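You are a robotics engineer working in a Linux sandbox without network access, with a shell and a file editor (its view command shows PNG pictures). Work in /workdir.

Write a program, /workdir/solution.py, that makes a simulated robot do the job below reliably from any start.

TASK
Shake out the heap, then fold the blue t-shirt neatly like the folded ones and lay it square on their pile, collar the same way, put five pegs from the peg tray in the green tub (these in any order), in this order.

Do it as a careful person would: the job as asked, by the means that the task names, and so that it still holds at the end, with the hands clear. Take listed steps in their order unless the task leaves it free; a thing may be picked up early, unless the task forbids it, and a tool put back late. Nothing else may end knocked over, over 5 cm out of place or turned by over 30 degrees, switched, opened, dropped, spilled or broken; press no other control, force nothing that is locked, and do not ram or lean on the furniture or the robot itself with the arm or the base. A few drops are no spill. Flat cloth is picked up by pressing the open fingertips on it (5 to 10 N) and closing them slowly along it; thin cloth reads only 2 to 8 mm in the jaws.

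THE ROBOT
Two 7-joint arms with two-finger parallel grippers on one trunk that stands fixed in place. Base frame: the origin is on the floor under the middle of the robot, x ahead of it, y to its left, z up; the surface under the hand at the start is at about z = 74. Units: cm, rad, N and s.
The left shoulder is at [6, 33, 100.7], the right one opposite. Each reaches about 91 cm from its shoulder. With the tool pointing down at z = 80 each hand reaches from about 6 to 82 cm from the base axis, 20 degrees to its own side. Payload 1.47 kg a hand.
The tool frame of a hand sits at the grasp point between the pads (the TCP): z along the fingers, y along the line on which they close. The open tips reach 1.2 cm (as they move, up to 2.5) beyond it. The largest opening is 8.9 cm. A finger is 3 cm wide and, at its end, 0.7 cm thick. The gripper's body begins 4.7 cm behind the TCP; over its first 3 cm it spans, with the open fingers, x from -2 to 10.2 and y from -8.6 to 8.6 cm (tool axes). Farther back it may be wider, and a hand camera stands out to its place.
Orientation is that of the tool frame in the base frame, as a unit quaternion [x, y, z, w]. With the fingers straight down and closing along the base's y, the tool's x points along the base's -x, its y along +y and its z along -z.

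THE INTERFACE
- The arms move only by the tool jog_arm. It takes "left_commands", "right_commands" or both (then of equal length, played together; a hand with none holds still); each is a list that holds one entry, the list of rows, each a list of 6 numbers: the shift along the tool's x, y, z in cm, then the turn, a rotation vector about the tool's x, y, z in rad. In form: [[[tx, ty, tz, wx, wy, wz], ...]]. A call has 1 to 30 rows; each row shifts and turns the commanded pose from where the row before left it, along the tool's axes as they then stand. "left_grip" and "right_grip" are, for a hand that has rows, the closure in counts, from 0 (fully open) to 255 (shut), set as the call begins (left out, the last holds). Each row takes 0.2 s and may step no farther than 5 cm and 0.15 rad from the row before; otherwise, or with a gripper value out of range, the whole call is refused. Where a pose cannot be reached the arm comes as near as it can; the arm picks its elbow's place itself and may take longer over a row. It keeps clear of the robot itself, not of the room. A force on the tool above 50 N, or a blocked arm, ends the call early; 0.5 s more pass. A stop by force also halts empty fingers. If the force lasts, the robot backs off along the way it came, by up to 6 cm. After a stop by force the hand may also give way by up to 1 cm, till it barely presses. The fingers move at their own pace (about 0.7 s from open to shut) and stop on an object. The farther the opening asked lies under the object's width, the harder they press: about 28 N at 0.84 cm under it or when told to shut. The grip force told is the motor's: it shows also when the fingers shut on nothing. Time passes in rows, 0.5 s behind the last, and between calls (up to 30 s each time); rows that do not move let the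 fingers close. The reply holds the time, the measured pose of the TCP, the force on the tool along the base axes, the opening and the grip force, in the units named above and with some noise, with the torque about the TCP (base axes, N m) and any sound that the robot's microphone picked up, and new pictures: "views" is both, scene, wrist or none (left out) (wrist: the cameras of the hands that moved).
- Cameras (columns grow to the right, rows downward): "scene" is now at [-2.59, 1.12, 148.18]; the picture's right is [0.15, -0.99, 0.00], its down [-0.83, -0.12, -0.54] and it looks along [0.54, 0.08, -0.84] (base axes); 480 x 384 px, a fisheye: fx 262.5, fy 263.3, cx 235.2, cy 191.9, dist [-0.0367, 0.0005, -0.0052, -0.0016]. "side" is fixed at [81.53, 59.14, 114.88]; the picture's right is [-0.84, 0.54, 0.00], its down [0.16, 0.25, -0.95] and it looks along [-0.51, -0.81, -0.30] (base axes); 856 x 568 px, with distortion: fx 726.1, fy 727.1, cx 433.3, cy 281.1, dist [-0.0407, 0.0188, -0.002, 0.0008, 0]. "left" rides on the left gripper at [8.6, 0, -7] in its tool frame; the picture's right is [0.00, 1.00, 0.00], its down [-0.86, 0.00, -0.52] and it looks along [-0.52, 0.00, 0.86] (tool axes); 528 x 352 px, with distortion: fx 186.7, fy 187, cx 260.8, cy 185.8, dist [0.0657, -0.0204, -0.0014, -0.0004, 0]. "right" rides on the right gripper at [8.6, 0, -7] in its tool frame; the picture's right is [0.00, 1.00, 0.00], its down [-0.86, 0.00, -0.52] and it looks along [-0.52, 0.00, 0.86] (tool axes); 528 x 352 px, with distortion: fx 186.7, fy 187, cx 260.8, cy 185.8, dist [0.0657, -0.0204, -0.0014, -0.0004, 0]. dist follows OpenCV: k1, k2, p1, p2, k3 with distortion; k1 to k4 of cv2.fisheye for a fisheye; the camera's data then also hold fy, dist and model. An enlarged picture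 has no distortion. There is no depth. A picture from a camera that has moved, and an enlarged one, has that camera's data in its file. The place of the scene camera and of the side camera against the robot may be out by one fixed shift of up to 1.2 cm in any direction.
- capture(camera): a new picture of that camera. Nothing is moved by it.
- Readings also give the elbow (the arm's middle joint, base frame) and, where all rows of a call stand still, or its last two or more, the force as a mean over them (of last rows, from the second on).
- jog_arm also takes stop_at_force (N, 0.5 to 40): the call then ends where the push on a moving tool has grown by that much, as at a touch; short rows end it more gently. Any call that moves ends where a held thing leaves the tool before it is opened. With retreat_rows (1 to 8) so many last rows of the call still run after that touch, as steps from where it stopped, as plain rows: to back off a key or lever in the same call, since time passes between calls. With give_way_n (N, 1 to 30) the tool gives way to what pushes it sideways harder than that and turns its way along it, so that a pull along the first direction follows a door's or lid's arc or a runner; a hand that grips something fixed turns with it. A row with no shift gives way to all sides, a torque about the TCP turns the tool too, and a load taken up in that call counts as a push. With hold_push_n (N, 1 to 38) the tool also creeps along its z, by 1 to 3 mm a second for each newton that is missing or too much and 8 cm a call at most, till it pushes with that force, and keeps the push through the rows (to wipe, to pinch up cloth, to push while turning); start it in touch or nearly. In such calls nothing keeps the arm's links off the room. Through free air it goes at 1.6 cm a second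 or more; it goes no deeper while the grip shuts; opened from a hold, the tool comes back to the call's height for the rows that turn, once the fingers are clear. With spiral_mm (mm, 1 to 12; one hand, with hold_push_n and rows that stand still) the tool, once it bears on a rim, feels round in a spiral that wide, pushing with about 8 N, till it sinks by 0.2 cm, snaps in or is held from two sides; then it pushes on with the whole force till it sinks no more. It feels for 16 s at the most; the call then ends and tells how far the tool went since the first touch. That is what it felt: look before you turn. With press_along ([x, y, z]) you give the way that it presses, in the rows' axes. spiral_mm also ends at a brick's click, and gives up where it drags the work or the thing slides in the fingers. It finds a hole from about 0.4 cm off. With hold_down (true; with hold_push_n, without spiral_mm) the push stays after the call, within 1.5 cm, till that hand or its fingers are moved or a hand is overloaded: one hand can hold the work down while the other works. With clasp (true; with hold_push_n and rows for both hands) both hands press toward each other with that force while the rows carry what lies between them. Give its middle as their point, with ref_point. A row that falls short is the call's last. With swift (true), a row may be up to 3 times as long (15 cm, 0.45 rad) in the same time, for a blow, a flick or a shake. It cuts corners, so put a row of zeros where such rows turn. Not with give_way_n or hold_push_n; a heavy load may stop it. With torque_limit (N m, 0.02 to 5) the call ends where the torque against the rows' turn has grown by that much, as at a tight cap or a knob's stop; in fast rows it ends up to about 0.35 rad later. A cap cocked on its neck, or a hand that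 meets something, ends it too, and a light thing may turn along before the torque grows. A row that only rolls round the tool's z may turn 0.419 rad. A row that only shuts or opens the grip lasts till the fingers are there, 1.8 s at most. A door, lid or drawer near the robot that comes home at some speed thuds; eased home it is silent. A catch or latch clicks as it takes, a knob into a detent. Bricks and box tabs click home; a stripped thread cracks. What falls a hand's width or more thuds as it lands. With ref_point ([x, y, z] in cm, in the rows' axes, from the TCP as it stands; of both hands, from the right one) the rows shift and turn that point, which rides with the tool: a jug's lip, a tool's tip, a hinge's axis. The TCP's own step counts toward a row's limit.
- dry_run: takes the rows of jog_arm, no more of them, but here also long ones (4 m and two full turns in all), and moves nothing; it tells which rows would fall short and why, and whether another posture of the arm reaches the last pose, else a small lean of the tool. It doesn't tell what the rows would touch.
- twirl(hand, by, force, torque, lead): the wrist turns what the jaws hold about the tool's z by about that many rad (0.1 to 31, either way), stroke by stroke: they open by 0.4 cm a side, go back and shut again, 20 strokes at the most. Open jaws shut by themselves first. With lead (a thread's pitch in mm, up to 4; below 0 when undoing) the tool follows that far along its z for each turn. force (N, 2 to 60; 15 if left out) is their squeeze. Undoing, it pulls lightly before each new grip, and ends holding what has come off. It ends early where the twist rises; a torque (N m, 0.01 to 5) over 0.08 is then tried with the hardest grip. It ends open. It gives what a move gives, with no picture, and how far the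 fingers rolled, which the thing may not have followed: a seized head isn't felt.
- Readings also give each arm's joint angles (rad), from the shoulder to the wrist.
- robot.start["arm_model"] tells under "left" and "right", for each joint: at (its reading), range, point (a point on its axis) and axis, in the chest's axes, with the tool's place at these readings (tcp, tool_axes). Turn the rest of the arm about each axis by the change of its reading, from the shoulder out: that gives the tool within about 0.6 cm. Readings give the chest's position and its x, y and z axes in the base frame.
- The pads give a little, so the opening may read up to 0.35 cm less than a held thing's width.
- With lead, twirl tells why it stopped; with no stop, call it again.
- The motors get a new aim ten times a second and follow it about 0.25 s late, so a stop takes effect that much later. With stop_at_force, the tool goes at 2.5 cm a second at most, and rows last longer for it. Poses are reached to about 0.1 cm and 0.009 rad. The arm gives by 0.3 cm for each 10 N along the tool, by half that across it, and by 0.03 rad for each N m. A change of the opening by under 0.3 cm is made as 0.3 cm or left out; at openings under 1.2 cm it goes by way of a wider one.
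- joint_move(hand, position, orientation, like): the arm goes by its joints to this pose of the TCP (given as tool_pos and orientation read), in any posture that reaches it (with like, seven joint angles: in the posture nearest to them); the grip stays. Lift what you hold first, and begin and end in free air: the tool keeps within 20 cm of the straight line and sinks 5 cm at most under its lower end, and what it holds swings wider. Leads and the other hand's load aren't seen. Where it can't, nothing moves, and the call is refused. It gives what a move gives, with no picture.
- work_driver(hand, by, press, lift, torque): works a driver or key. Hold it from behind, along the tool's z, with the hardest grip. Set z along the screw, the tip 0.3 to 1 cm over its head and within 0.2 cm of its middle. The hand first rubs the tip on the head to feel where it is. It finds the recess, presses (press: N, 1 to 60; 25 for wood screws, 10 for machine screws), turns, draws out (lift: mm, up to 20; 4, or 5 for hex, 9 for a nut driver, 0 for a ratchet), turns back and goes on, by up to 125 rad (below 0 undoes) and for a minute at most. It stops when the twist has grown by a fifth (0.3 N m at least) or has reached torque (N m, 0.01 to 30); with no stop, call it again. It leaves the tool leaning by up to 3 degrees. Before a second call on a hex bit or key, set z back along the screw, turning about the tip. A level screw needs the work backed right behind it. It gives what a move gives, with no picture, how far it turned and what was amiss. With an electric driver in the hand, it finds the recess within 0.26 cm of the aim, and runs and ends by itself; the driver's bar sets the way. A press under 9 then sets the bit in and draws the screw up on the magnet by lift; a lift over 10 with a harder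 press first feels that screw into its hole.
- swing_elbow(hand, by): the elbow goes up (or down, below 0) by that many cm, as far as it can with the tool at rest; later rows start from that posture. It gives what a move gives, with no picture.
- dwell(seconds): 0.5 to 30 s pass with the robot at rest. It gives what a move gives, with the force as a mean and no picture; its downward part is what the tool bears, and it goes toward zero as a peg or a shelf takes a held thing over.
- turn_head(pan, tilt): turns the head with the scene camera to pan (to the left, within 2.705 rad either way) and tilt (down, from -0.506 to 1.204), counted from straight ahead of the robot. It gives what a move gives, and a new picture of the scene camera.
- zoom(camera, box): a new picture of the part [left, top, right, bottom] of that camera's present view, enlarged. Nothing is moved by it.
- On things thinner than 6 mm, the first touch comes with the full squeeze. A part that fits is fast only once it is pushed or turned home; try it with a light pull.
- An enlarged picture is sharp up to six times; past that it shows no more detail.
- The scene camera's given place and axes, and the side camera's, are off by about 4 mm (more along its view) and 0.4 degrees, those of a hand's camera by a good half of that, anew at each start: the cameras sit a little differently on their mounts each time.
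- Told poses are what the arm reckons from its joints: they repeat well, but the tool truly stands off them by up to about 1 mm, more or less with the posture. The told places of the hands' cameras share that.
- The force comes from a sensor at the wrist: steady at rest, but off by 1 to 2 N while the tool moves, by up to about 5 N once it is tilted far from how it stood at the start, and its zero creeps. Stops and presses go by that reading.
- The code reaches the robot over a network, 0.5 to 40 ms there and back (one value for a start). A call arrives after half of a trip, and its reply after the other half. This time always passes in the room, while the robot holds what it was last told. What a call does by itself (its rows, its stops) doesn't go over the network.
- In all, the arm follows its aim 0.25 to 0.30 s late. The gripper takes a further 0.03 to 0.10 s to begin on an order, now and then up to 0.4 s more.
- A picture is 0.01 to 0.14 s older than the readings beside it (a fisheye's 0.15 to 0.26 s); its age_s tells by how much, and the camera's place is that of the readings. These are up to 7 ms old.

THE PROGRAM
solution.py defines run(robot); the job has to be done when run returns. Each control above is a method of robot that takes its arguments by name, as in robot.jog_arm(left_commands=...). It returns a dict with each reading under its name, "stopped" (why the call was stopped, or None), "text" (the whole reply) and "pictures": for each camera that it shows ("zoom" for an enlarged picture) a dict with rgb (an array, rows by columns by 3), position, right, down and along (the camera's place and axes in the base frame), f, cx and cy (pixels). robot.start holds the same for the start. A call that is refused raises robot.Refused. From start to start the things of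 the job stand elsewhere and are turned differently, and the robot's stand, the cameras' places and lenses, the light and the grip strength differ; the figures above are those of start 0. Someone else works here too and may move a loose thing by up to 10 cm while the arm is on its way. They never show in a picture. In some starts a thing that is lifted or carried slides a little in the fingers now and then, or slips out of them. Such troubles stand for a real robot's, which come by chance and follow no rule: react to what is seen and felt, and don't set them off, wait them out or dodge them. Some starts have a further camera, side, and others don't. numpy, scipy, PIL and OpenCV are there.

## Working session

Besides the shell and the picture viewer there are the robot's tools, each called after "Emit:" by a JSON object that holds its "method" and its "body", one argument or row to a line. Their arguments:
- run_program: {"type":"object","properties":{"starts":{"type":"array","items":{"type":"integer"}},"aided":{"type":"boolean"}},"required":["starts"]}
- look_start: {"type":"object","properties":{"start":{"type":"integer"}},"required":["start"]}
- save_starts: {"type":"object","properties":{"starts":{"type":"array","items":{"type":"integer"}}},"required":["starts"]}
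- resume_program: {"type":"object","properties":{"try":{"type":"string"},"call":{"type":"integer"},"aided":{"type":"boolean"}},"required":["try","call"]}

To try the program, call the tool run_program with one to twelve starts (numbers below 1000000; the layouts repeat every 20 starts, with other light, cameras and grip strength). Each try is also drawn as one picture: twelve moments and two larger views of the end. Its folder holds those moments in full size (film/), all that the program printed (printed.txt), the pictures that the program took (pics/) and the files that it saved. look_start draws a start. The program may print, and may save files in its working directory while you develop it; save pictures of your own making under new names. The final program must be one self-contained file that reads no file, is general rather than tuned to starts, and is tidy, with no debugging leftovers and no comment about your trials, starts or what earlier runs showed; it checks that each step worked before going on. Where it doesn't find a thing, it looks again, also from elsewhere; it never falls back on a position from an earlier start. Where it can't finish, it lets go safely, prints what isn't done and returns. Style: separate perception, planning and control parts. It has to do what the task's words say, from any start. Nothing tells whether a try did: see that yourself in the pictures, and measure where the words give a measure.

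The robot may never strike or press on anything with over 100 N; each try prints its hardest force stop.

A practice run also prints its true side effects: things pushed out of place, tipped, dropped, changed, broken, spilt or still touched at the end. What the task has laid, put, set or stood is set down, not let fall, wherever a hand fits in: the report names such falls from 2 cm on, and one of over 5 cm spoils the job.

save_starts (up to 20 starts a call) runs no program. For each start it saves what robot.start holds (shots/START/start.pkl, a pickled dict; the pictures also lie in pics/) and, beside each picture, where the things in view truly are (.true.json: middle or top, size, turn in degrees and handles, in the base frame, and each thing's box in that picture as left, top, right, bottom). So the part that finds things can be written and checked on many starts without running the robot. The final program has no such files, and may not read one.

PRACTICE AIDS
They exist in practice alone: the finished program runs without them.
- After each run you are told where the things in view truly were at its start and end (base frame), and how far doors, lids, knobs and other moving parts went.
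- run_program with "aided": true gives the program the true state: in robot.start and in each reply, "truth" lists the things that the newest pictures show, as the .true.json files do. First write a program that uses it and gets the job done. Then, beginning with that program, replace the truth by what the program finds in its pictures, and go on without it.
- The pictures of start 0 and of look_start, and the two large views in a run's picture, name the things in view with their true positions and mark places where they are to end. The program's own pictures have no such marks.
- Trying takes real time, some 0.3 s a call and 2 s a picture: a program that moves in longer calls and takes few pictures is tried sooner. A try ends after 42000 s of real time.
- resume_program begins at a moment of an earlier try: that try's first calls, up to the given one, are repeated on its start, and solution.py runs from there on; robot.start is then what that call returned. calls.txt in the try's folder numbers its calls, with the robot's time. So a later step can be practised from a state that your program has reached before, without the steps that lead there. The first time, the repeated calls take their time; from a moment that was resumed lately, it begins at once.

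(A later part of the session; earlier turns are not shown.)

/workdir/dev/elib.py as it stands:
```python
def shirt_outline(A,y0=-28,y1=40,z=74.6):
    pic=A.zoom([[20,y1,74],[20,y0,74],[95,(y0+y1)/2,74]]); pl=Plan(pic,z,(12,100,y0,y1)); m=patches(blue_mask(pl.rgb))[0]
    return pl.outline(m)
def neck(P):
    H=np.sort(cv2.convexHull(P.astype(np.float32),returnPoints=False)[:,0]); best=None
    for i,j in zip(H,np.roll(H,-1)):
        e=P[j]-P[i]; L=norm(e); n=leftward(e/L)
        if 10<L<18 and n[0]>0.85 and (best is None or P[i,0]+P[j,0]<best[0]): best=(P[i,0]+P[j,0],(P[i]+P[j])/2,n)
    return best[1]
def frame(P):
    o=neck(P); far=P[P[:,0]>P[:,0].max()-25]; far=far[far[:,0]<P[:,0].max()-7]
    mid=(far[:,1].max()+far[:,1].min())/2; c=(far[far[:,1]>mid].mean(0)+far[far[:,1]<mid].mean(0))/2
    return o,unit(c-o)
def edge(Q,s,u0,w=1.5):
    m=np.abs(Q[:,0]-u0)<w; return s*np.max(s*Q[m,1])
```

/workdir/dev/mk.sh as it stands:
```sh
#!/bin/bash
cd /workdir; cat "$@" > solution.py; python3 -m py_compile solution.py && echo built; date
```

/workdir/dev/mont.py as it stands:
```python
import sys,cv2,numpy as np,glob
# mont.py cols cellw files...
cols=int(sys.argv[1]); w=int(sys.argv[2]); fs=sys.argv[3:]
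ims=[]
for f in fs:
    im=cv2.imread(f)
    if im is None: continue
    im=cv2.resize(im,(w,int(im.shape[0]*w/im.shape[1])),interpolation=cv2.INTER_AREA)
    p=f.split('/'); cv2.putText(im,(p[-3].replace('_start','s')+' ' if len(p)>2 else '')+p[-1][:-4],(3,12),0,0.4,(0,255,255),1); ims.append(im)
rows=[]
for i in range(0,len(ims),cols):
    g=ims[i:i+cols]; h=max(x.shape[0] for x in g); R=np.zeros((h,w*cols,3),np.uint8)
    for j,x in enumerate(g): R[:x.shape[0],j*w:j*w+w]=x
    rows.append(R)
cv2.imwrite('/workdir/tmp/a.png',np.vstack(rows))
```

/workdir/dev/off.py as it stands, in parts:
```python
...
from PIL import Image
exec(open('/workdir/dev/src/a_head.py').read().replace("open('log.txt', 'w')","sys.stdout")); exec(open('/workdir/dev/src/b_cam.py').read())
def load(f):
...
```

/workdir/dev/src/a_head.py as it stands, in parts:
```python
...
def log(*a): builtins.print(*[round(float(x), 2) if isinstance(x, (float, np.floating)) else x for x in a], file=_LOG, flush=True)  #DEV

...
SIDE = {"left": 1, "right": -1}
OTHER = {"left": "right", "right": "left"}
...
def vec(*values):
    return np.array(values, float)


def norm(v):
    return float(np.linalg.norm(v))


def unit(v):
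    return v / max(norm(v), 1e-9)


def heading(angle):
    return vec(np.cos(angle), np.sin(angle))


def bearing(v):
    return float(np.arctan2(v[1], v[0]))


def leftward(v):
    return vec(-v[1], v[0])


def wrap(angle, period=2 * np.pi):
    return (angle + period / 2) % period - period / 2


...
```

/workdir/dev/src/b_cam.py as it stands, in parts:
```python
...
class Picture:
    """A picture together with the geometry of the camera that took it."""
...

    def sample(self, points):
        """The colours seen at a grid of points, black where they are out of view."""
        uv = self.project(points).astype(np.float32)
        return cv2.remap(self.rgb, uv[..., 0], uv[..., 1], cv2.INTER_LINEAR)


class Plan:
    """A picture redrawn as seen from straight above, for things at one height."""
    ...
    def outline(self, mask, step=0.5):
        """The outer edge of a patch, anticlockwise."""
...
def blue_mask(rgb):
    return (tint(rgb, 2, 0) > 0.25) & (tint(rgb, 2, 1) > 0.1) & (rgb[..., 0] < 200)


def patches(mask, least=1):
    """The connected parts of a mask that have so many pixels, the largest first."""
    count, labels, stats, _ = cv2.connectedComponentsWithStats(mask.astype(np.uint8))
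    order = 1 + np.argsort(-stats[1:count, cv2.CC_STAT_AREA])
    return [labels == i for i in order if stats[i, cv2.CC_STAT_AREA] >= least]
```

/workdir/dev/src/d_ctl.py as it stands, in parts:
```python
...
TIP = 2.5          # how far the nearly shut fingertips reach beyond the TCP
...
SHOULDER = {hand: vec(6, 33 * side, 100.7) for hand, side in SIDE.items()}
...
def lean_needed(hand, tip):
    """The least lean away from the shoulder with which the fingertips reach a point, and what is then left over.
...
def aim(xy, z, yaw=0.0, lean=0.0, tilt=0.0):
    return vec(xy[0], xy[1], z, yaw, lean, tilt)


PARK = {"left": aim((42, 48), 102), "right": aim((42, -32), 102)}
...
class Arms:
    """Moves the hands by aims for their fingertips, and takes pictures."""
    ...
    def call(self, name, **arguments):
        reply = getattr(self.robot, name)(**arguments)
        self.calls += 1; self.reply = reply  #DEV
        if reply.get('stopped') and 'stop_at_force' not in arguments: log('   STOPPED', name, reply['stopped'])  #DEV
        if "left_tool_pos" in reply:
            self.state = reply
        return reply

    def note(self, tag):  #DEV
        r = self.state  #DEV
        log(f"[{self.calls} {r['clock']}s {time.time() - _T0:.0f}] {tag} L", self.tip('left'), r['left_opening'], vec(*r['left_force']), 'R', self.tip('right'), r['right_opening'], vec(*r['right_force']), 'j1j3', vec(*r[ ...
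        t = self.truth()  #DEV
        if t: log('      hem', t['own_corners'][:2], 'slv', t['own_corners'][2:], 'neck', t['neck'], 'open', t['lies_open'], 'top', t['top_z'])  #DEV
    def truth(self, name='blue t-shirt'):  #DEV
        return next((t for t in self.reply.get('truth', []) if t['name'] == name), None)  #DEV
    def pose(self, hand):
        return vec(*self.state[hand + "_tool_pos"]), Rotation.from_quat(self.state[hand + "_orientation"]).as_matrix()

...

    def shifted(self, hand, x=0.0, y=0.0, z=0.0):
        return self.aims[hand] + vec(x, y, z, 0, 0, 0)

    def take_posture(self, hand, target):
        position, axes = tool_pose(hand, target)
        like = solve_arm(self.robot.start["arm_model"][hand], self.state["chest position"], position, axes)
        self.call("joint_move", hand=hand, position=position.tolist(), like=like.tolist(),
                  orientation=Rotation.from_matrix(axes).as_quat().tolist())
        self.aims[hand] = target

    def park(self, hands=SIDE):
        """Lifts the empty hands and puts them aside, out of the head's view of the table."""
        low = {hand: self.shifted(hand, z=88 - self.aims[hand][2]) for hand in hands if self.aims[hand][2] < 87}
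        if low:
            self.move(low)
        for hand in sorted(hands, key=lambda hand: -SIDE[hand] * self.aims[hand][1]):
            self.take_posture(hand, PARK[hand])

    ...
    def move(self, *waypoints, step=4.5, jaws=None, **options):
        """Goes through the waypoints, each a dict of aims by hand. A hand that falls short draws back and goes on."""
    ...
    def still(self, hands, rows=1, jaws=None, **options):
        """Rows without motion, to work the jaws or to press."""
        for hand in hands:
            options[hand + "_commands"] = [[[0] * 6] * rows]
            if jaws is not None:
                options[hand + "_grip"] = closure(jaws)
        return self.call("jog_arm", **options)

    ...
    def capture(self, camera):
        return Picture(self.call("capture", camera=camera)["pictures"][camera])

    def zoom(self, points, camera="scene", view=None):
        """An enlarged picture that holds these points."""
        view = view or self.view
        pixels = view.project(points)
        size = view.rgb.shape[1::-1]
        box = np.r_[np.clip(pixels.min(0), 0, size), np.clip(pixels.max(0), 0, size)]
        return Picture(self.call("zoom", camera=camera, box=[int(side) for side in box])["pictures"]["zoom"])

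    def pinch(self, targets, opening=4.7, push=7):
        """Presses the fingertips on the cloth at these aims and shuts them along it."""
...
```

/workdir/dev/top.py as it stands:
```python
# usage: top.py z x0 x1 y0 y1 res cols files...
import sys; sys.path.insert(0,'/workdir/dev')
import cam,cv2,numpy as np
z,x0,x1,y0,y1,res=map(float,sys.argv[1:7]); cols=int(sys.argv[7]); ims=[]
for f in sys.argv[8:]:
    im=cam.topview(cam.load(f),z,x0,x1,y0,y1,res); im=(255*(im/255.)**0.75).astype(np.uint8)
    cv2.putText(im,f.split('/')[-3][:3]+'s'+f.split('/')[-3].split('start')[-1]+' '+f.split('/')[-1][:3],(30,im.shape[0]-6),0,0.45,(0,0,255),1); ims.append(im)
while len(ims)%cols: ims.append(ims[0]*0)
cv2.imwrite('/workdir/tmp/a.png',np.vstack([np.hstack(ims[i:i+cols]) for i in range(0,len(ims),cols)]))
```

View /workdir/tmp/a.png

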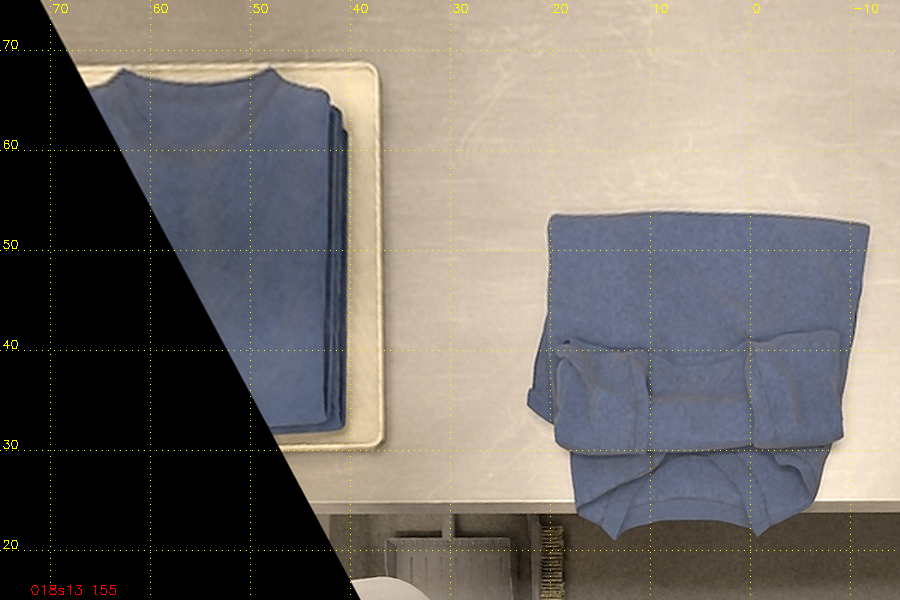

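```bash
cd /workdir
python3 - <<'E'
s=open('dev/src/d_ctl.py').read()
s=s.replace('''    def shifted(''','''    def links(self):
        """Both arms as thick rods: their ends and their radius."""
        rods = []
        for hand in SIDE:
            position, axes = self.pose(hand)
            elbow, flange = vec(*self.state[hand + "_elbow"]), position - 24.7 * axes[:, 2]
            wrist = flange - 7.6 * unit(np.cross(axes[:, 2], np.cross(flange - elbow, axes[:, 2])))
            rods += [(SHOULDER[hand], elbow, 11), (elbow, wrist, 12), (flange, position - 8 * axes[:, 2], 8),
                     (position - 8 * axes[:, 2], position + TIP * axes[:, 2], 3.5),
                     (position - 7 * axes[:, 2], position + axes @ vec(9, 0, -7), 3.5)]
        return rods

    def shifted(''')
open('dev/src/d_ctl.py','w').write(s)
s=open('dev/src/b_cam.py').read()
s=s.replace('''    def sample(''','''    def hidden(self, points, rods):
        """Which of these points lie behind one of the rods."""
        rays = points - self.place
        rays /= np.linalg.norm(rays, axis=1, keepdims=True)
        behind = np.zeros(len(points), bool)
        for start, end, radius in rods:
            for ball in np.linspace(start, end, 12) - self.place:
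                behind |= np.linalg.norm(np.cross(rays, ball), axis=1) < radius
        return behind

    def sample(''')
open('dev/src/b_cam.py','w').write(s)
E
cat > dev/e12.py <<'E'
def all_edges(A,o,u):
    pic=A.zoom([[20,40,74],[20,-28,74],[95,8,74]]); pl=Plan(pic,75,(12,100,-28,38))
    P=np.vstack([pl.outline(m) for m in patches(blue_mask(pl.rgb),400)])
    P=P[~pic.hidden(np.c_[P,np.full(len(P),75)],A.links())]
    return np.c_[(P-o)@u,(P-o)@leftward(u)]
def run(robot):
    A=Arms(robot); d=np.radians; yc=8
    A.aims={h:aim((86,yc+SIDE[h]*22.7),77,-SIDE[h]*d(45),0.3) for h in SIDE}
    A.view=A.capture('scene')
    A.move({h:aim((85.5,5.5+SIDE[h]*22.6),75.4,-SIDE[h]*d(45),0.3) for h in SIDE},step=1.5)
    A.still(SIDE,jaws=2.5); A.park(); A.note('laid')
    P=shirt_outline(A); o,u=frame(P); v=leftward(u); a0=bearing(u)
    for h in ('right','left'):
        s=SIDE[h]; g=OTHER[h]
        o=neck(P); Q=np.c_[(P-o)@u,(P-o)@v]; L=np.median(Q[(np.abs(Q[:,1])<8)&(Q[:,0]>50),0]); log('frame',o,u,L,Q.min(0),Q.max(0))
        W=lambda a,b:o+u*a+v*s*b
        f=14.3
        uf=L-3.5; vf=s*edge(Q,s,uf-1)-0.6
        ok=(Q[:,0]<22)&(s*Q[:,1]<28)&(P[:,1]<34)&(P[:,1]>-17.5); vm=np.max(s*Q[ok,1])
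        sh=np.flatnonzero(ok&(s*Q[:,1]>vm-1)); i=sh[np.argmin(Q[sh,0])]; n=leftward(unit(P[(i+6)%len(P)]-P[i-6])); c=P[i]+n*0.6
        un,vn=(c-o)@u,s*(c-o)@v; ang=wrap(bearing(n)-np.pi/2-a0,np.pi); log('far',uf,vf,'near',un,vn,np.degrees(ang))
        T={h:aim(W(uf,vf),74.2,a0),g:aim(W(un,vn),74.2,a0+ang,0.3)}
        A.pinch(T,opening=3.6)
        rf=vf-1.8-f; rn=vn-1.8*np.cos(ang)-f; more={h:-3.,g:-3.}
        def at(t,hgt,**k): return dict({h:aim(W(uf+0.3,f+rf*t-(t<-0.9)*more[h]),74.5+hgt*rf+1.2*(t<0),a0),g:aim(W(un+0.3,f+rn*t-(t<-0.9)*more[g]),74.5+hgt*rn+1.2*(t<0),a0+ang*t,0.3)},**k)
        A.move(at(0.8,0.4),at(0,0.9),at(-0.5,0.5),at(-1,0.15),step=2.2); A.note('folded')
        for k in range(3):
            E=all_edges(A,o,u); E=E[(s*E[:,1]>8)&(E[:,0]>7)&(E[:,0]<L-3)]
            us=np.arange(8,L-4,2.); prof=np.array([(x,np.max(s*E[np.abs(E[:,0]-x)<1,1])) for x in us if (np.abs(E[:,0]-x)<1).any()]); prof=prof[prof[:,1]>10]
            log('profile',[tuple(np.round(p,1).tolist()) for p in prof])
            fit=np.polyfit(prof[:,0],prof[:,1]-f,1); e={h:np.polyval(fit,uf),g:np.polyval(fit,un)}; log('err',e)
            if max(e.values())<0.5 or k==2: break
            for x in e: more[x]+=np.clip(1.7*e[x],-0.5,6)
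            A.move(at(-1,0.08),step=1.5)
        A.move(at(-1,0.0),step=1.5)
        A.still(SIDE,jaws=2.0); A.move({x:A.aims[x]+np.r_[-s*v*2.5,0.3,0,0,0] for x in SIDE},step=1.5); A.park(); A.note('side '+h)
        P=shirt_outline(A)
    o=neck(P); Q=np.c_[(P-o)@u,(P-o)@v]; L=np.median(Q[(np.abs(Q[:,1])<5)&(Q[:,0]>50),0]); log('strip',L,[(round(float(edge(Q,-1,x)),1),round(float(edge(Q,1,x)),1)) for x in (6,12,20,30,40,50,58)])
    W=lambda a,b:o+u*a+v*b
    up=L-1.2; vv={h:edge(Q,s,L-4)-s*1.0 for h,s in SIDE.items()}; log(vv)
    yaw={h:np.clip(a0-s*d(45),*(bearing(W(up,vv[h])-SHOULDER[h][:2])+vec(-0.4,0.4))) for h,s in SIDE.items()}
    T={h:aim(W(up,vv[h]),74.2,yaw[h]) for h in SIDE}; log(yaw,[lean_needed(h,T[h][:3]) for h in SIDE])
    A.pinch(T,opening=4.4)
    f=37.2; R=up-1.5-f-0.7
    def at(t,hgt,**k): return dict({h:aim(W(f+R*t,vv[h]-s*0.8),74.5+hgt*R+2*(t<0),a0-s*d(90)+(yaw[h]-a0+s*d(90))*t*(1 if t>0 else 0.7)) for h,s in SIDE.items()},**k)
    A.move(at(0.9,0.25),at(0,0.9),step=2.5); A.note('apex'); A.zoom([[20,40,74],[20,-28,74],[95,8,74],[60,8,110]])
    A.move(at(-0.7,0.4),at(-1,0.05),step=2.2); A.note('folded')
    A.still(SIDE,jaws=2.5); A.move({x:A.aims[x]+np.r_[-u*2.5,0.3,0,0,0] for x in SIDE},step=1.5); A.park(); A.note('crossed')
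    shirt_outline(A)
E
dev/mk.sh dev/src/a_head.py dev/src/b_cam.py dev/src/d_ctl.py dev/elib.py dev/e12.py
```

```text
built
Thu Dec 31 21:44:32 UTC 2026
```

Emit:
{"method": "resume_program", "body": {
  "try": "013_start13",
  "call": 70,
  "aided": true
}}

```text
start 13: the program crashed; ended at 186 s after 25 calls; force stops 0; side effects: none; picture: runs/019_start13/film.png
truly, at the start (base frame, cm): blue t-shirt middle [54.7, 9.7, 78.4], its own corners (two of the hem, then the upper outer ends) [[45.2, 8.8, 74.5], [55.7, 11.5, 74.2], [46.7, -3.0, 75.1], [47.7, 15.7, 74.1]], the middle of its top edge [65.6, 6.5, 74.5], 12% lying open; peg middle [40.9, -22.3, 75.3], turned 77.0 degrees; tub top [57.7, -32.7, 74.4], turned -94.0 degrees; peg middle [38.1, -29.9, 75.3], turned 78.0 degrees; peg middle [37.7, -38.0, 75.3], turned 80.0 degrees; peg middle [37.9, -34.0, 75.3], turned 71.0 degrees; peg middle [40.7, -26.4, 75.3], turned 70.0 degrees; peg tray middle [38.9, -30.1, 74.6], turned 75.0 degrees; green tub middle [57.7, -32.7, 77.0], turned -94.0 degrees
truly, at the end (base frame, cm): blue t-shirt middle [54.8, 7.6, 74.7], its own corners (two of the hem, then the upper outer ends) [[88.3, -3.7, 75.0], [89.6, 26.6, 75.4], [37.0, 37.1, 76.2], [34.4, -7.5, 76.4]], the middle of its top edge [25.1, 5.6, 74.5], 76% lying open; peg middle [40.9, -22.3, 75.3], turned 77.0 degrees; tub top [57.7, -32.7, 74.4], turned -94.0 degrees; peg middle [38.1, -29.9, 75.3], turned 78.0 degrees; peg middle [37.7, -38.0, 75.3], turned 80.0 degrees; peg middle [37.9, -34.0, 75.3], turned 71.0 degrees; peg middle [40.7, -26.4, 75.3], turned 70.0 degrees; peg tray middle [38.9, -30.1, 74.6], turned 75.0 degrees; green tub middle [57.7, -32.7,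 77.0], turned -94.0 degrees
Traceback (most recent call last):
  File "solution.py", line 441, in run
    A.pinch(T,opening=3.6)
    ~~~~~~~^^^^^^^^^^^^^^^
  File "solution.py", line 394, in pinch
    self.take_posture(hand, target + vec(0, 0, 15, 0, 0, 0))
    ~~~~~~~~~~~~~~~~~^^^^^^^^^^^^^^^^^^^^^^^^^^^^^^^^^^^^^^^
  File "solution.py", line 288, in take_posture
    self.call("joint_move", hand=hand, position=position.tolist(), like=like.tolist(),
    ~~~~~~~~~^^^^^^^^^^^^^^^^^^^^^^^^^^^^^^^^^^^^^^^^^^^^^^^^^^^^^^^^^^^^^^^^^^^^^^^^^
  File "solution.py", line 243, in call
    reply = getattr(self.robot, name)(**arguments)
Refused: it found no way there; nothing moved
```

```bash
cd /workdir; cut -c1-420 runs/019_start13/log.txt; ls runs/019_start13/pics/*.png; python3 dev/top.py 74.8 18 98 -28 48 0.17 3 $(ls runs/019_start13/pics/*zoom.png)
```

```text
[6 157.0s 99] laid L [ 42.1  48.  102. ] 2.59 [ 0.   0.2 -0.4] R [ 41.9 -32.  101.9] 2.64 [-0.3  0.3  0. ] j1j3 [-0.1 -0.2] [0. 0.]
      hem [[85.8, -19.7, 76.3], [86.1, 27.3, 75.7]] slv [[36.9, 37.1, 76.2], [36.3, -14.1, 75.9]] neck [25.1, 4.7, 74.0] open 0.86 top 77.4
frame [22.5  4.2] [1. 0.] 64.48 [ -0.5 -25.1] [65.4 34.6]
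far 60.98 23.89 near 10.47 20.36 -53.25
[11 164.8s 117] pressed L [ 33.2 -16.1  74.6] 3.68 [0.4 1.3 7. ] R [ 83.9 -18.7  74.6] 3.68 [-2.5 -0.5  6. ] j1j3 [0.7 0.3] [0.2 0.1]
      hem [[86.1, -19.7, 76.3], [86.1, 27.3, 75.7]] slv [[36.9, 37.1, 76.2], [36.3, -14.1, 75.9]] neck [25.1, 4.7, 74.0] open 0.86 top 77.4
[12 167.0s 138] shut L [ 33.3 -16.1  74.6] 0.19 [1.  1.3 7.2] R [ 84.  -18.5  74.6] 0.16 [-1.4  0.5  7.3] j1j3 [0.7 0.4] [0.1 0.1]
      hem [[86.6, -19.9, 76.5], [86.0, 27.3, 75.7]] slv [[36.9, 37.1, 76.2], [35.4, -14.9, 76.1]] neck [25.1, 4.9, 74.1] open 0.87 top 77.5
[13 171.9s 187] folded L [33.3 -7.8 76.1] 0.16 [0.2 0.  0. ] R [83.7 -4.5 75.9] 0.16 [-0.4 -0.2  0.7] j1j3 [0.9 0.1] [0.3 0. ]
      hem [[88.3, -4.4, 74.5], [89.6, 26.6, 75.4]] slv [[36.9, 37.1, 76.2], [35.4, -9.6, 77.7]] neck [24.9, 5.3, 73.7] open 0.79 top 79.3
profile [(38.0, 16.0), (40.0, 16.0)]
err {'right': np.float64(1.7626803025329327), 'left': np.float64(1.5780949235479989)}
profile [(34.0, 14.1), (36.0, 14.2)]
err {'right': np.float64(0.21140434051141543), 'left': np.float64(-0.5181921348679828)}
[22 183.3s 249] side right L [ 42.1  48.  102. ] 2.16 [ 0.3  0.2 -0.2] R [ 42. -32. 102.] 2.16 [-0.3  0.1  0. ] j1j3 [-0.1 -0.2] [0. 0.]
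      hem [[88.3, -3.7, 75.0], [89.6, 26.6, 75.4]] slv [[37.0, 37.1, 76.2], [34.4, -7.5, 76.4]] neck [25.1, 5.6, 74.5] open 0.76 top 78.5
frame [22.7  5. ] [1. 0.] 66.21 [ -0.7 -17.6] [66.8 33.8]
far 62.71 21.3 near 10.24 26.8 47.05
runs/019_start13/pics/094_scene.png
runs/019_start13/pics/101_zoom.png
runs/019_start13/pics/109_zoom.png
runs/019_start13/pics/111_zoom.png
runs/019_start13/pics/119_zoom.png
```

View /workdir/tmp/a.png

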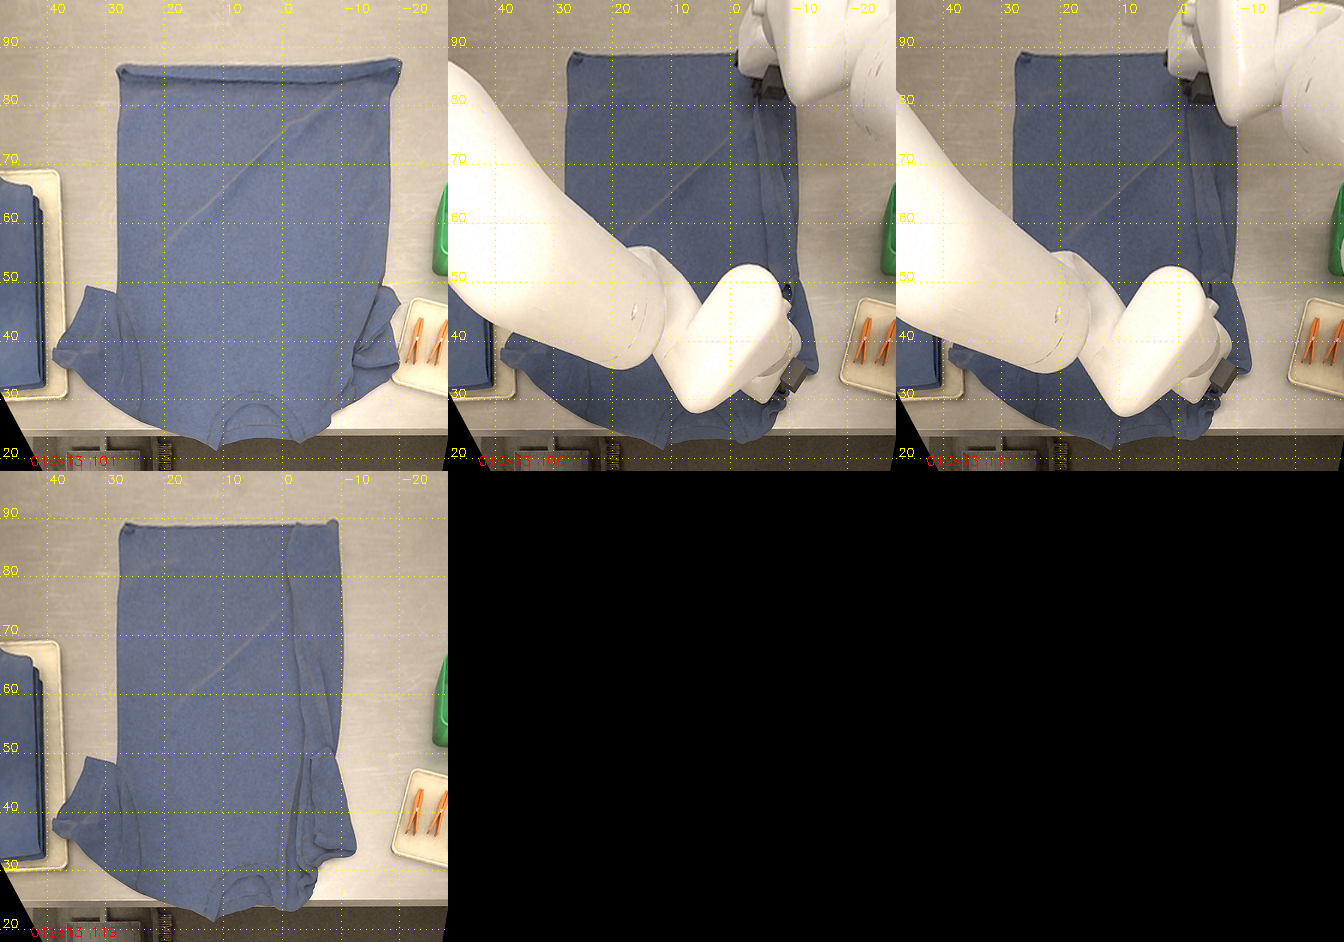

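```bash
cd /workdir
cat > dev/e13.py <<'E'
def run(robot):
    A=Arms(robot); d=np.radians
    A.aims=dict(PARK)
    A.view=A.capture('scene')
    h='left'; yaw=d(90); p=vec(53.5-1.8,4.5); L=32.5
    A.pinch({h:aim(p,75.4,yaw)},opening=6.5)
    A.move({h:aim(p-[2,0],83,yaw)},{h:aim(p-[12,0],82+L,yaw)},step=2.5); A.note('hang'); A.capture('scene')
    A.take_posture('right',aim((35,-25),100,0,0)); 
    pc=vec(50.9,55.0); pu=heading(d(-1)); yaw=d(89); far=pc+pu*18.6; near=far-pu*L
    A.move({h:aim((48,55),82+L,yaw)},{h:aim(far+pu*3,81+L,yaw)},step=3); A.still([h],rows=4); A.note('above'); A.view=Picture(A.call('turn_head',pan=0.6,tilt=0.8)['pictures']['scene'])
    A.move({h:aim(far+pu*1,77.5+L,yaw)},{h:aim(far-pu*8,73+L,yaw)},{h:aim(near+pu*6,86,yaw,0.4)},{h:aim(near+pu*2.5,79.4,yaw,0.7)},step=2); A.note('laid'); A.capture('scene')
    A.still([h],jaws=3.5); A.move({h:A.shifted(h,x=-5,z=5)},{h:A.shifted(h,x=-5,z=15)}); A.take_posture(h,aim((40,5),105)); A.note('released')
    A.zoom([[28,75,74],[28,34,74],[74,34,80],[74,75,80]]); A.take_posture(h,aim((45,50),105)); A.capture('left'); log(A.truth())
E
dev/mk.sh dev/src/a_head.py dev/src/b_cam.py dev/src/d_ctl.py dev/elib.py dev/e13.py; tail -3 runs/018_start13/calls.txt
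```

```text
built
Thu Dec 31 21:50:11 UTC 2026
119 244.2 s joint_move
120 246.5 s joint_move
121 246.5 s zoom
```

Emit:
{"method": "resume_program", "body": {
  "try": "018_start13",
  "call": 120,
  "aided": true
}}

```text
start 13: the program ran to its end; ended at 288 s after 20 calls; force stops 0; side effects: none; picture: runs/020_start13/film.png
truly, at the start (base frame, cm): blue t-shirt middle [54.7, 9.7, 78.4], its own corners (two of the hem, then the upper outer ends) [[45.2, 8.8, 74.5], [55.7, 11.5, 74.2], [46.7, -3.0, 75.1], [47.7, 15.7, 74.1]], the middle of its top edge [65.6, 6.5, 74.5], 12% lying open; peg middle [40.9, -22.3, 75.3], turned 77.0 degrees; tub top [57.7, -32.7, 74.4], turned -94.0 degrees; peg middle [38.1, -29.9, 75.3], turned 78.0 degrees; peg middle [37.7, -38.0, 75.3], turned 80.0 degrees; peg middle [37.9, -34.0, 75.3], turned 71.0 degrees; peg middle [40.7, -26.4, 75.3], turned 70.0 degrees; peg tray middle [38.9, -30.1, 74.6], turned 75.0 degrees; green tub middle [57.7, -32.7, 77.0], turned -94.0 degrees
truly, at the end (base frame, cm): blue t-shirt middle [57.0, 55.0, 80.2], its own corners (two of the hem, then the upper outer ends) [[73.1, 49.9, 75.0], [66.4, 55.1, 78.6], [72.7, 63.2, 75.1], [69.8, 42.7, 75.8]], the middle of its top edge [65.2, 53.6, 82.6], 24% lying open; peg middle [40.8, -22.5, 75.3], turned 78.0 degrees; tub top [57.7, -32.7, 74.4], turned -94.0 degrees; peg middle [38.1, -30.1, 75.3], turned 79.0 degrees; peg middle [37.6, -38.2, 75.3], turned 81.0 degrees; peg middle [37.9, -34.1, 75.3], turned 72.0 degrees; peg middle [40.6, -26.6, 75.3], turned 71.0 degrees; peg tray middle [38.8, -30.3, 74.6], turned 76.0 degrees; folded t-shirt middle [50.8, 55.0, 77.4], turned -91.0 degrees; folded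 t-shirt middle [51.8, 54.8, 75.4], turned -90.0 degrees; linen tray middle [51.1, 54.4, 74.6], turned -89.0 degrees; green tub middle [57.7, -32.7, 77.0], turned -94.0 degrees
```

```bash
cd /workdir; cut -c1-320 runs/020_start13/log.txt; ls runs/020_start13/pics/*.png; python3 dev/mont.py 3 520 $(ls runs/020_start13/pics/*.png | tail -5)
```

```text
[4 253.8s 243] pressed L [51.6  4.5 74.5] 6.48 [-0.2  0.6 -0.3] R [ 42.  -31.8 102. ] 4.03 [-0.2  0.   0. ] j1j3 [0.3 0.3] [0. 0.]
      hem [[40.0, 0.5, 79.2], [39.5, 12.1, 78.1]] slv [[34.5, 20.7, 74.8], [35.7, -1.4, 74.7]] neck [24.9, 6.9, 73.3] open 0.26 top 79.8
[5 256.9s 287] shut L [51.8  4.4 74.4] 0.67 [-1.1  0.8  6.4] R [ 42.  -31.9 102. ] 4.03 [-0.1  0.3  0. ] j1j3 [0.3 0.3] [0. 0.]
      hem [[41.8, 0.7, 79.0], [41.3, 11.7, 78.1]] slv [[36.3, 20.4, 74.8], [37.6, -1.5, 74.7]] neck [26.6, 6.6, 74.2] open 0.25 top 79.9
[6 261.2s 340] hang L [ 39.8   4.4 114.1] 0.67 [-0.1  0.2 -1.2] R [ 42.  -31.9 102. ] 4.03 [-0.3  0.2  0.1] j1j3 [0.3 0.4] [0. 0.]
      hem [[36.1, -0.5, 78.7], [31.1, 9.5, 78.7]] slv [[44.7, 9.2, 79.0], [43.0, -0.6, 89.2]] neck [38.4, 2.5, 88.2] open 0.11 top 116.9
[11 272.1s 451] above L [ 72.5  54.7 113.5] 0.67 [ 0.   0.3 -1.8] R [ 35. -25. 100.] 4.03 [-0.3  0.2  0. ] j1j3 [-0.1 -0.3] [0.1 0.1]
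      hem [[70.8, 51.2, 76.4], [66.5, 55.1, 78.6]] slv [[72.3, 62.3, 77.8], [73.0, 46.5, 79.8]] neck [73.2, 55.0, 87.8] open 0.1 top 115.3
[13 279.6s 538] laid L [39.9 55.1 79.6] 0.8 [ 2.7 -0.2  5.5] R [ 35. -25. 100.] 4.03 [-0.1  0.3  0.1] j1j3 [-1.2  0.7] [0.1 0.1]
      hem [[73.3, 50.0, 75.3], [66.4, 55.1, 78.6]] slv [[72.7, 63.3, 75.2], [69.8, 42.7, 75.9]] neck [65.0, 53.7, 82.7] open 0.24 top 84.9
[17 285.9s 579] released L [ 40.1   5.1 105. ] 3.52 [ 0.2  0.2 -0.4] R [ 35. -25. 100.] 4.03 [-0.3  0.3  0.1] j1j3 [0.2 0.4] [0.1 0.1]
      hem [[73.1, 49.9, 75.0], [66.4, 55.1, 78.6]] slv [[72.7, 63.2, 75.1], [69.8, 42.7, 75.8]] neck [65.2, 53.6, 82.6] open 0.24 top 84.7
{'name': 'blue t-shirt', 'centre': [57.0, 55.0, 80.2], 'corners': [[41.5, 62.2, 80.8], [41.4, 47.8, 80.0], [70.4, 42.2, 76.7], [73.2, 66.1, 74.8]], 'top_z': 84.7, 'own_corners': [[73.1, 49.9, 75.0], [66.4, 55.1, 78.6], [72.7, 63.2, 75.1], [69.8, 42.7, 75.8]], 'lies_open': 0.24, 'neck': [65.2, 53.6, 82.6]}
runs/020_start13/pics/156_scene.png
runs/020_start13/pics/163_scene.png
runs/020_start13/pics/168_scene.png
runs/020_start13/pics/170_scene.png
runs/020_start13/pics/174_zoom.png
runs/020_start13/pics/176_left.png
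```

View /workdir/tmp/a.png

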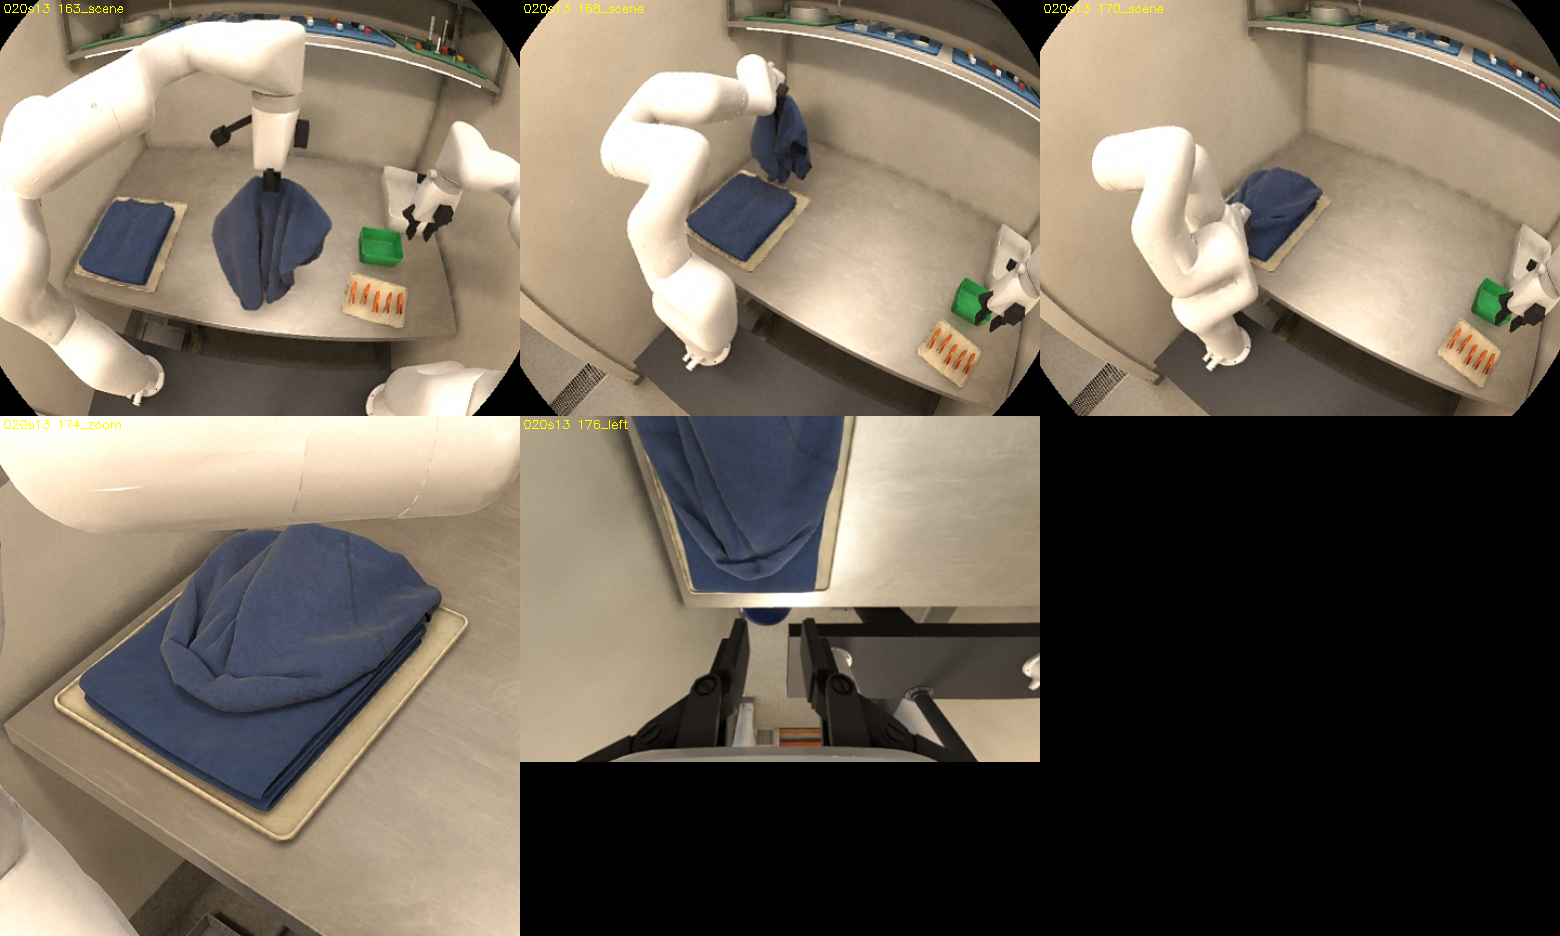

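```bash
cd /workdir; cat dev/e7.py
```

```text
def cnt(w): return float(np.interp(w,[0,4.0,4.75,5.4,8.87],[245,140,120,100,0]))
def things(A,name): return [t for t in A.reply.get('truth',[]) if t['name']==name]
def run(robot):
    A=Arms(robot)
    for h in SIDE:
        K=Kin(robot.start,h); p=V(42,42 if h=='left' else -30,108); q,e=K.ik(p,tool(0),[0,-0.2,0,1.8,0,1.5,0])
        if h=='left':
            p0,R0=A.pose(h); A.go({h:(V(45,30,108),R0)})
        A.jmove(h,p,tool(0),q); print(h,q,e,A.last[h+'_joint angles'],A.last[h+'_elbow'])
    cam=A.head(0.15,0.8); T=A.reply['truth']; json.dump(T,open('t0.json','w'))
    tray=[t for t in T if t['name']=='linen tray']; 
    A.go({'left':(V(48,55,108),tool(0))},views='wrist'); json.dump(A.reply['truth'],open('t1.json','w'))
    tray=things(A,'linen tray')[0]; print(tray,things(A,'folded t-shirt'))
    c=V(*tray['centre'][:2]); a=np.radians(tray['yaw']); a=(a+np.pi)%np.pi-np.pi/2; 
    u=V(np.cos(a),np.sin(a)); v=V(-u[1],u[0])
    A.go({'left':(V(*(c+4*u),104),tool(a))},views='wrist')
    g=c-v*16.8; R=Rz(a)@Rx(0.25)@RD
    tip=lambda z:V(*g,z)-2.5*R[:,2]
    A.go({'left':(tip(84),R)},grip={'left':cnt(2.2)},views='wrist'); print('open',A.last['left_opening'])
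    A.go({'left':(tip(74.55),R)},step=2,stop_at_force=5,views='wrist'); A.log('rim'); print(A.last['stopped'],tip(74.55))
    A.grip(left=255); A.log('grip')
    p,R=A.pose('left')
    A.go({'left':(p+V(-3,-7,0),R)},step=1.5,views='both'); A.log('pulled'); print(things(A,'linen tray'),things(A,'folded t-shirt'))
    A.go({'left':(p,R)},step=1.5,views='both'); A.log('pushed'); print(things(A,'linen tray'),things(A,'folded t-shirt'))
    A.grip(left=cnt(2.2)); A.go({'left':(p-8*R[:,2],R)},{'left':(V(42,42,108),tool(0))})
    A.go({'right':(V(40,-32,100),tool(0))},views='wrist',grip={'right':cnt(3.2)}); json.dump(A.reply['truth'],open('t2.json','w')); print('open',A.last['right_opening'])
    tub=things(A,'green tub')[0]; pegs=sorted(things(A,'peg'),key=lambda t:-t['centre'][1])
    tc=V(*tub['centre'][:2]); ta=(np.radians(tub['yaw'])+np.pi)%np.pi-np.pi/2; tv=V(-np.sin(ta),np.cos(ta))
    for k,pg in enumerate(pegs):
        c=V(*pg['centre'][:2]); a=(np.radians(pg['yaw'])+np.pi)%np.pi-np.pi/2
        A.go({'right':(V(*c,87),tool(a))},views='wrist',grip={'right':cnt(3.2)}); json.dump(A.reply['truth'],open(f'p{k}.json','w'))
        A.go({'right':(V(*c,80),tool(a))}); A.go({'right':(V(*c,77.3),tool(a))},step=1.5,stop_at_force=6); A.log('down'); print(A.last['stopped'])
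        A.grip(right=cnt(0.8)); A.log('gripped')
        d=tc+tv*[-2.6,2.6,0,-1.3,1.3][k]
        A.go({'right':(V(*c,88),tool(a))},{'right':(V(*d,88),tool(ta))},views='wrist'); A.log('over')
        A.go({'right':(V(*d,81.5),tool(ta))}); A.go({'right':(V(*d,77.3),tool(ta))},step=1.5,stop_at_force=3); A.log('in'); print(A.last['stopped'])
        A.grip(right=cnt(2.5)); A.go({'right':(V(*d,87),tool(ta))})
    A.go({'right':(V(46,-30,100),tool(0))},views='both')
```

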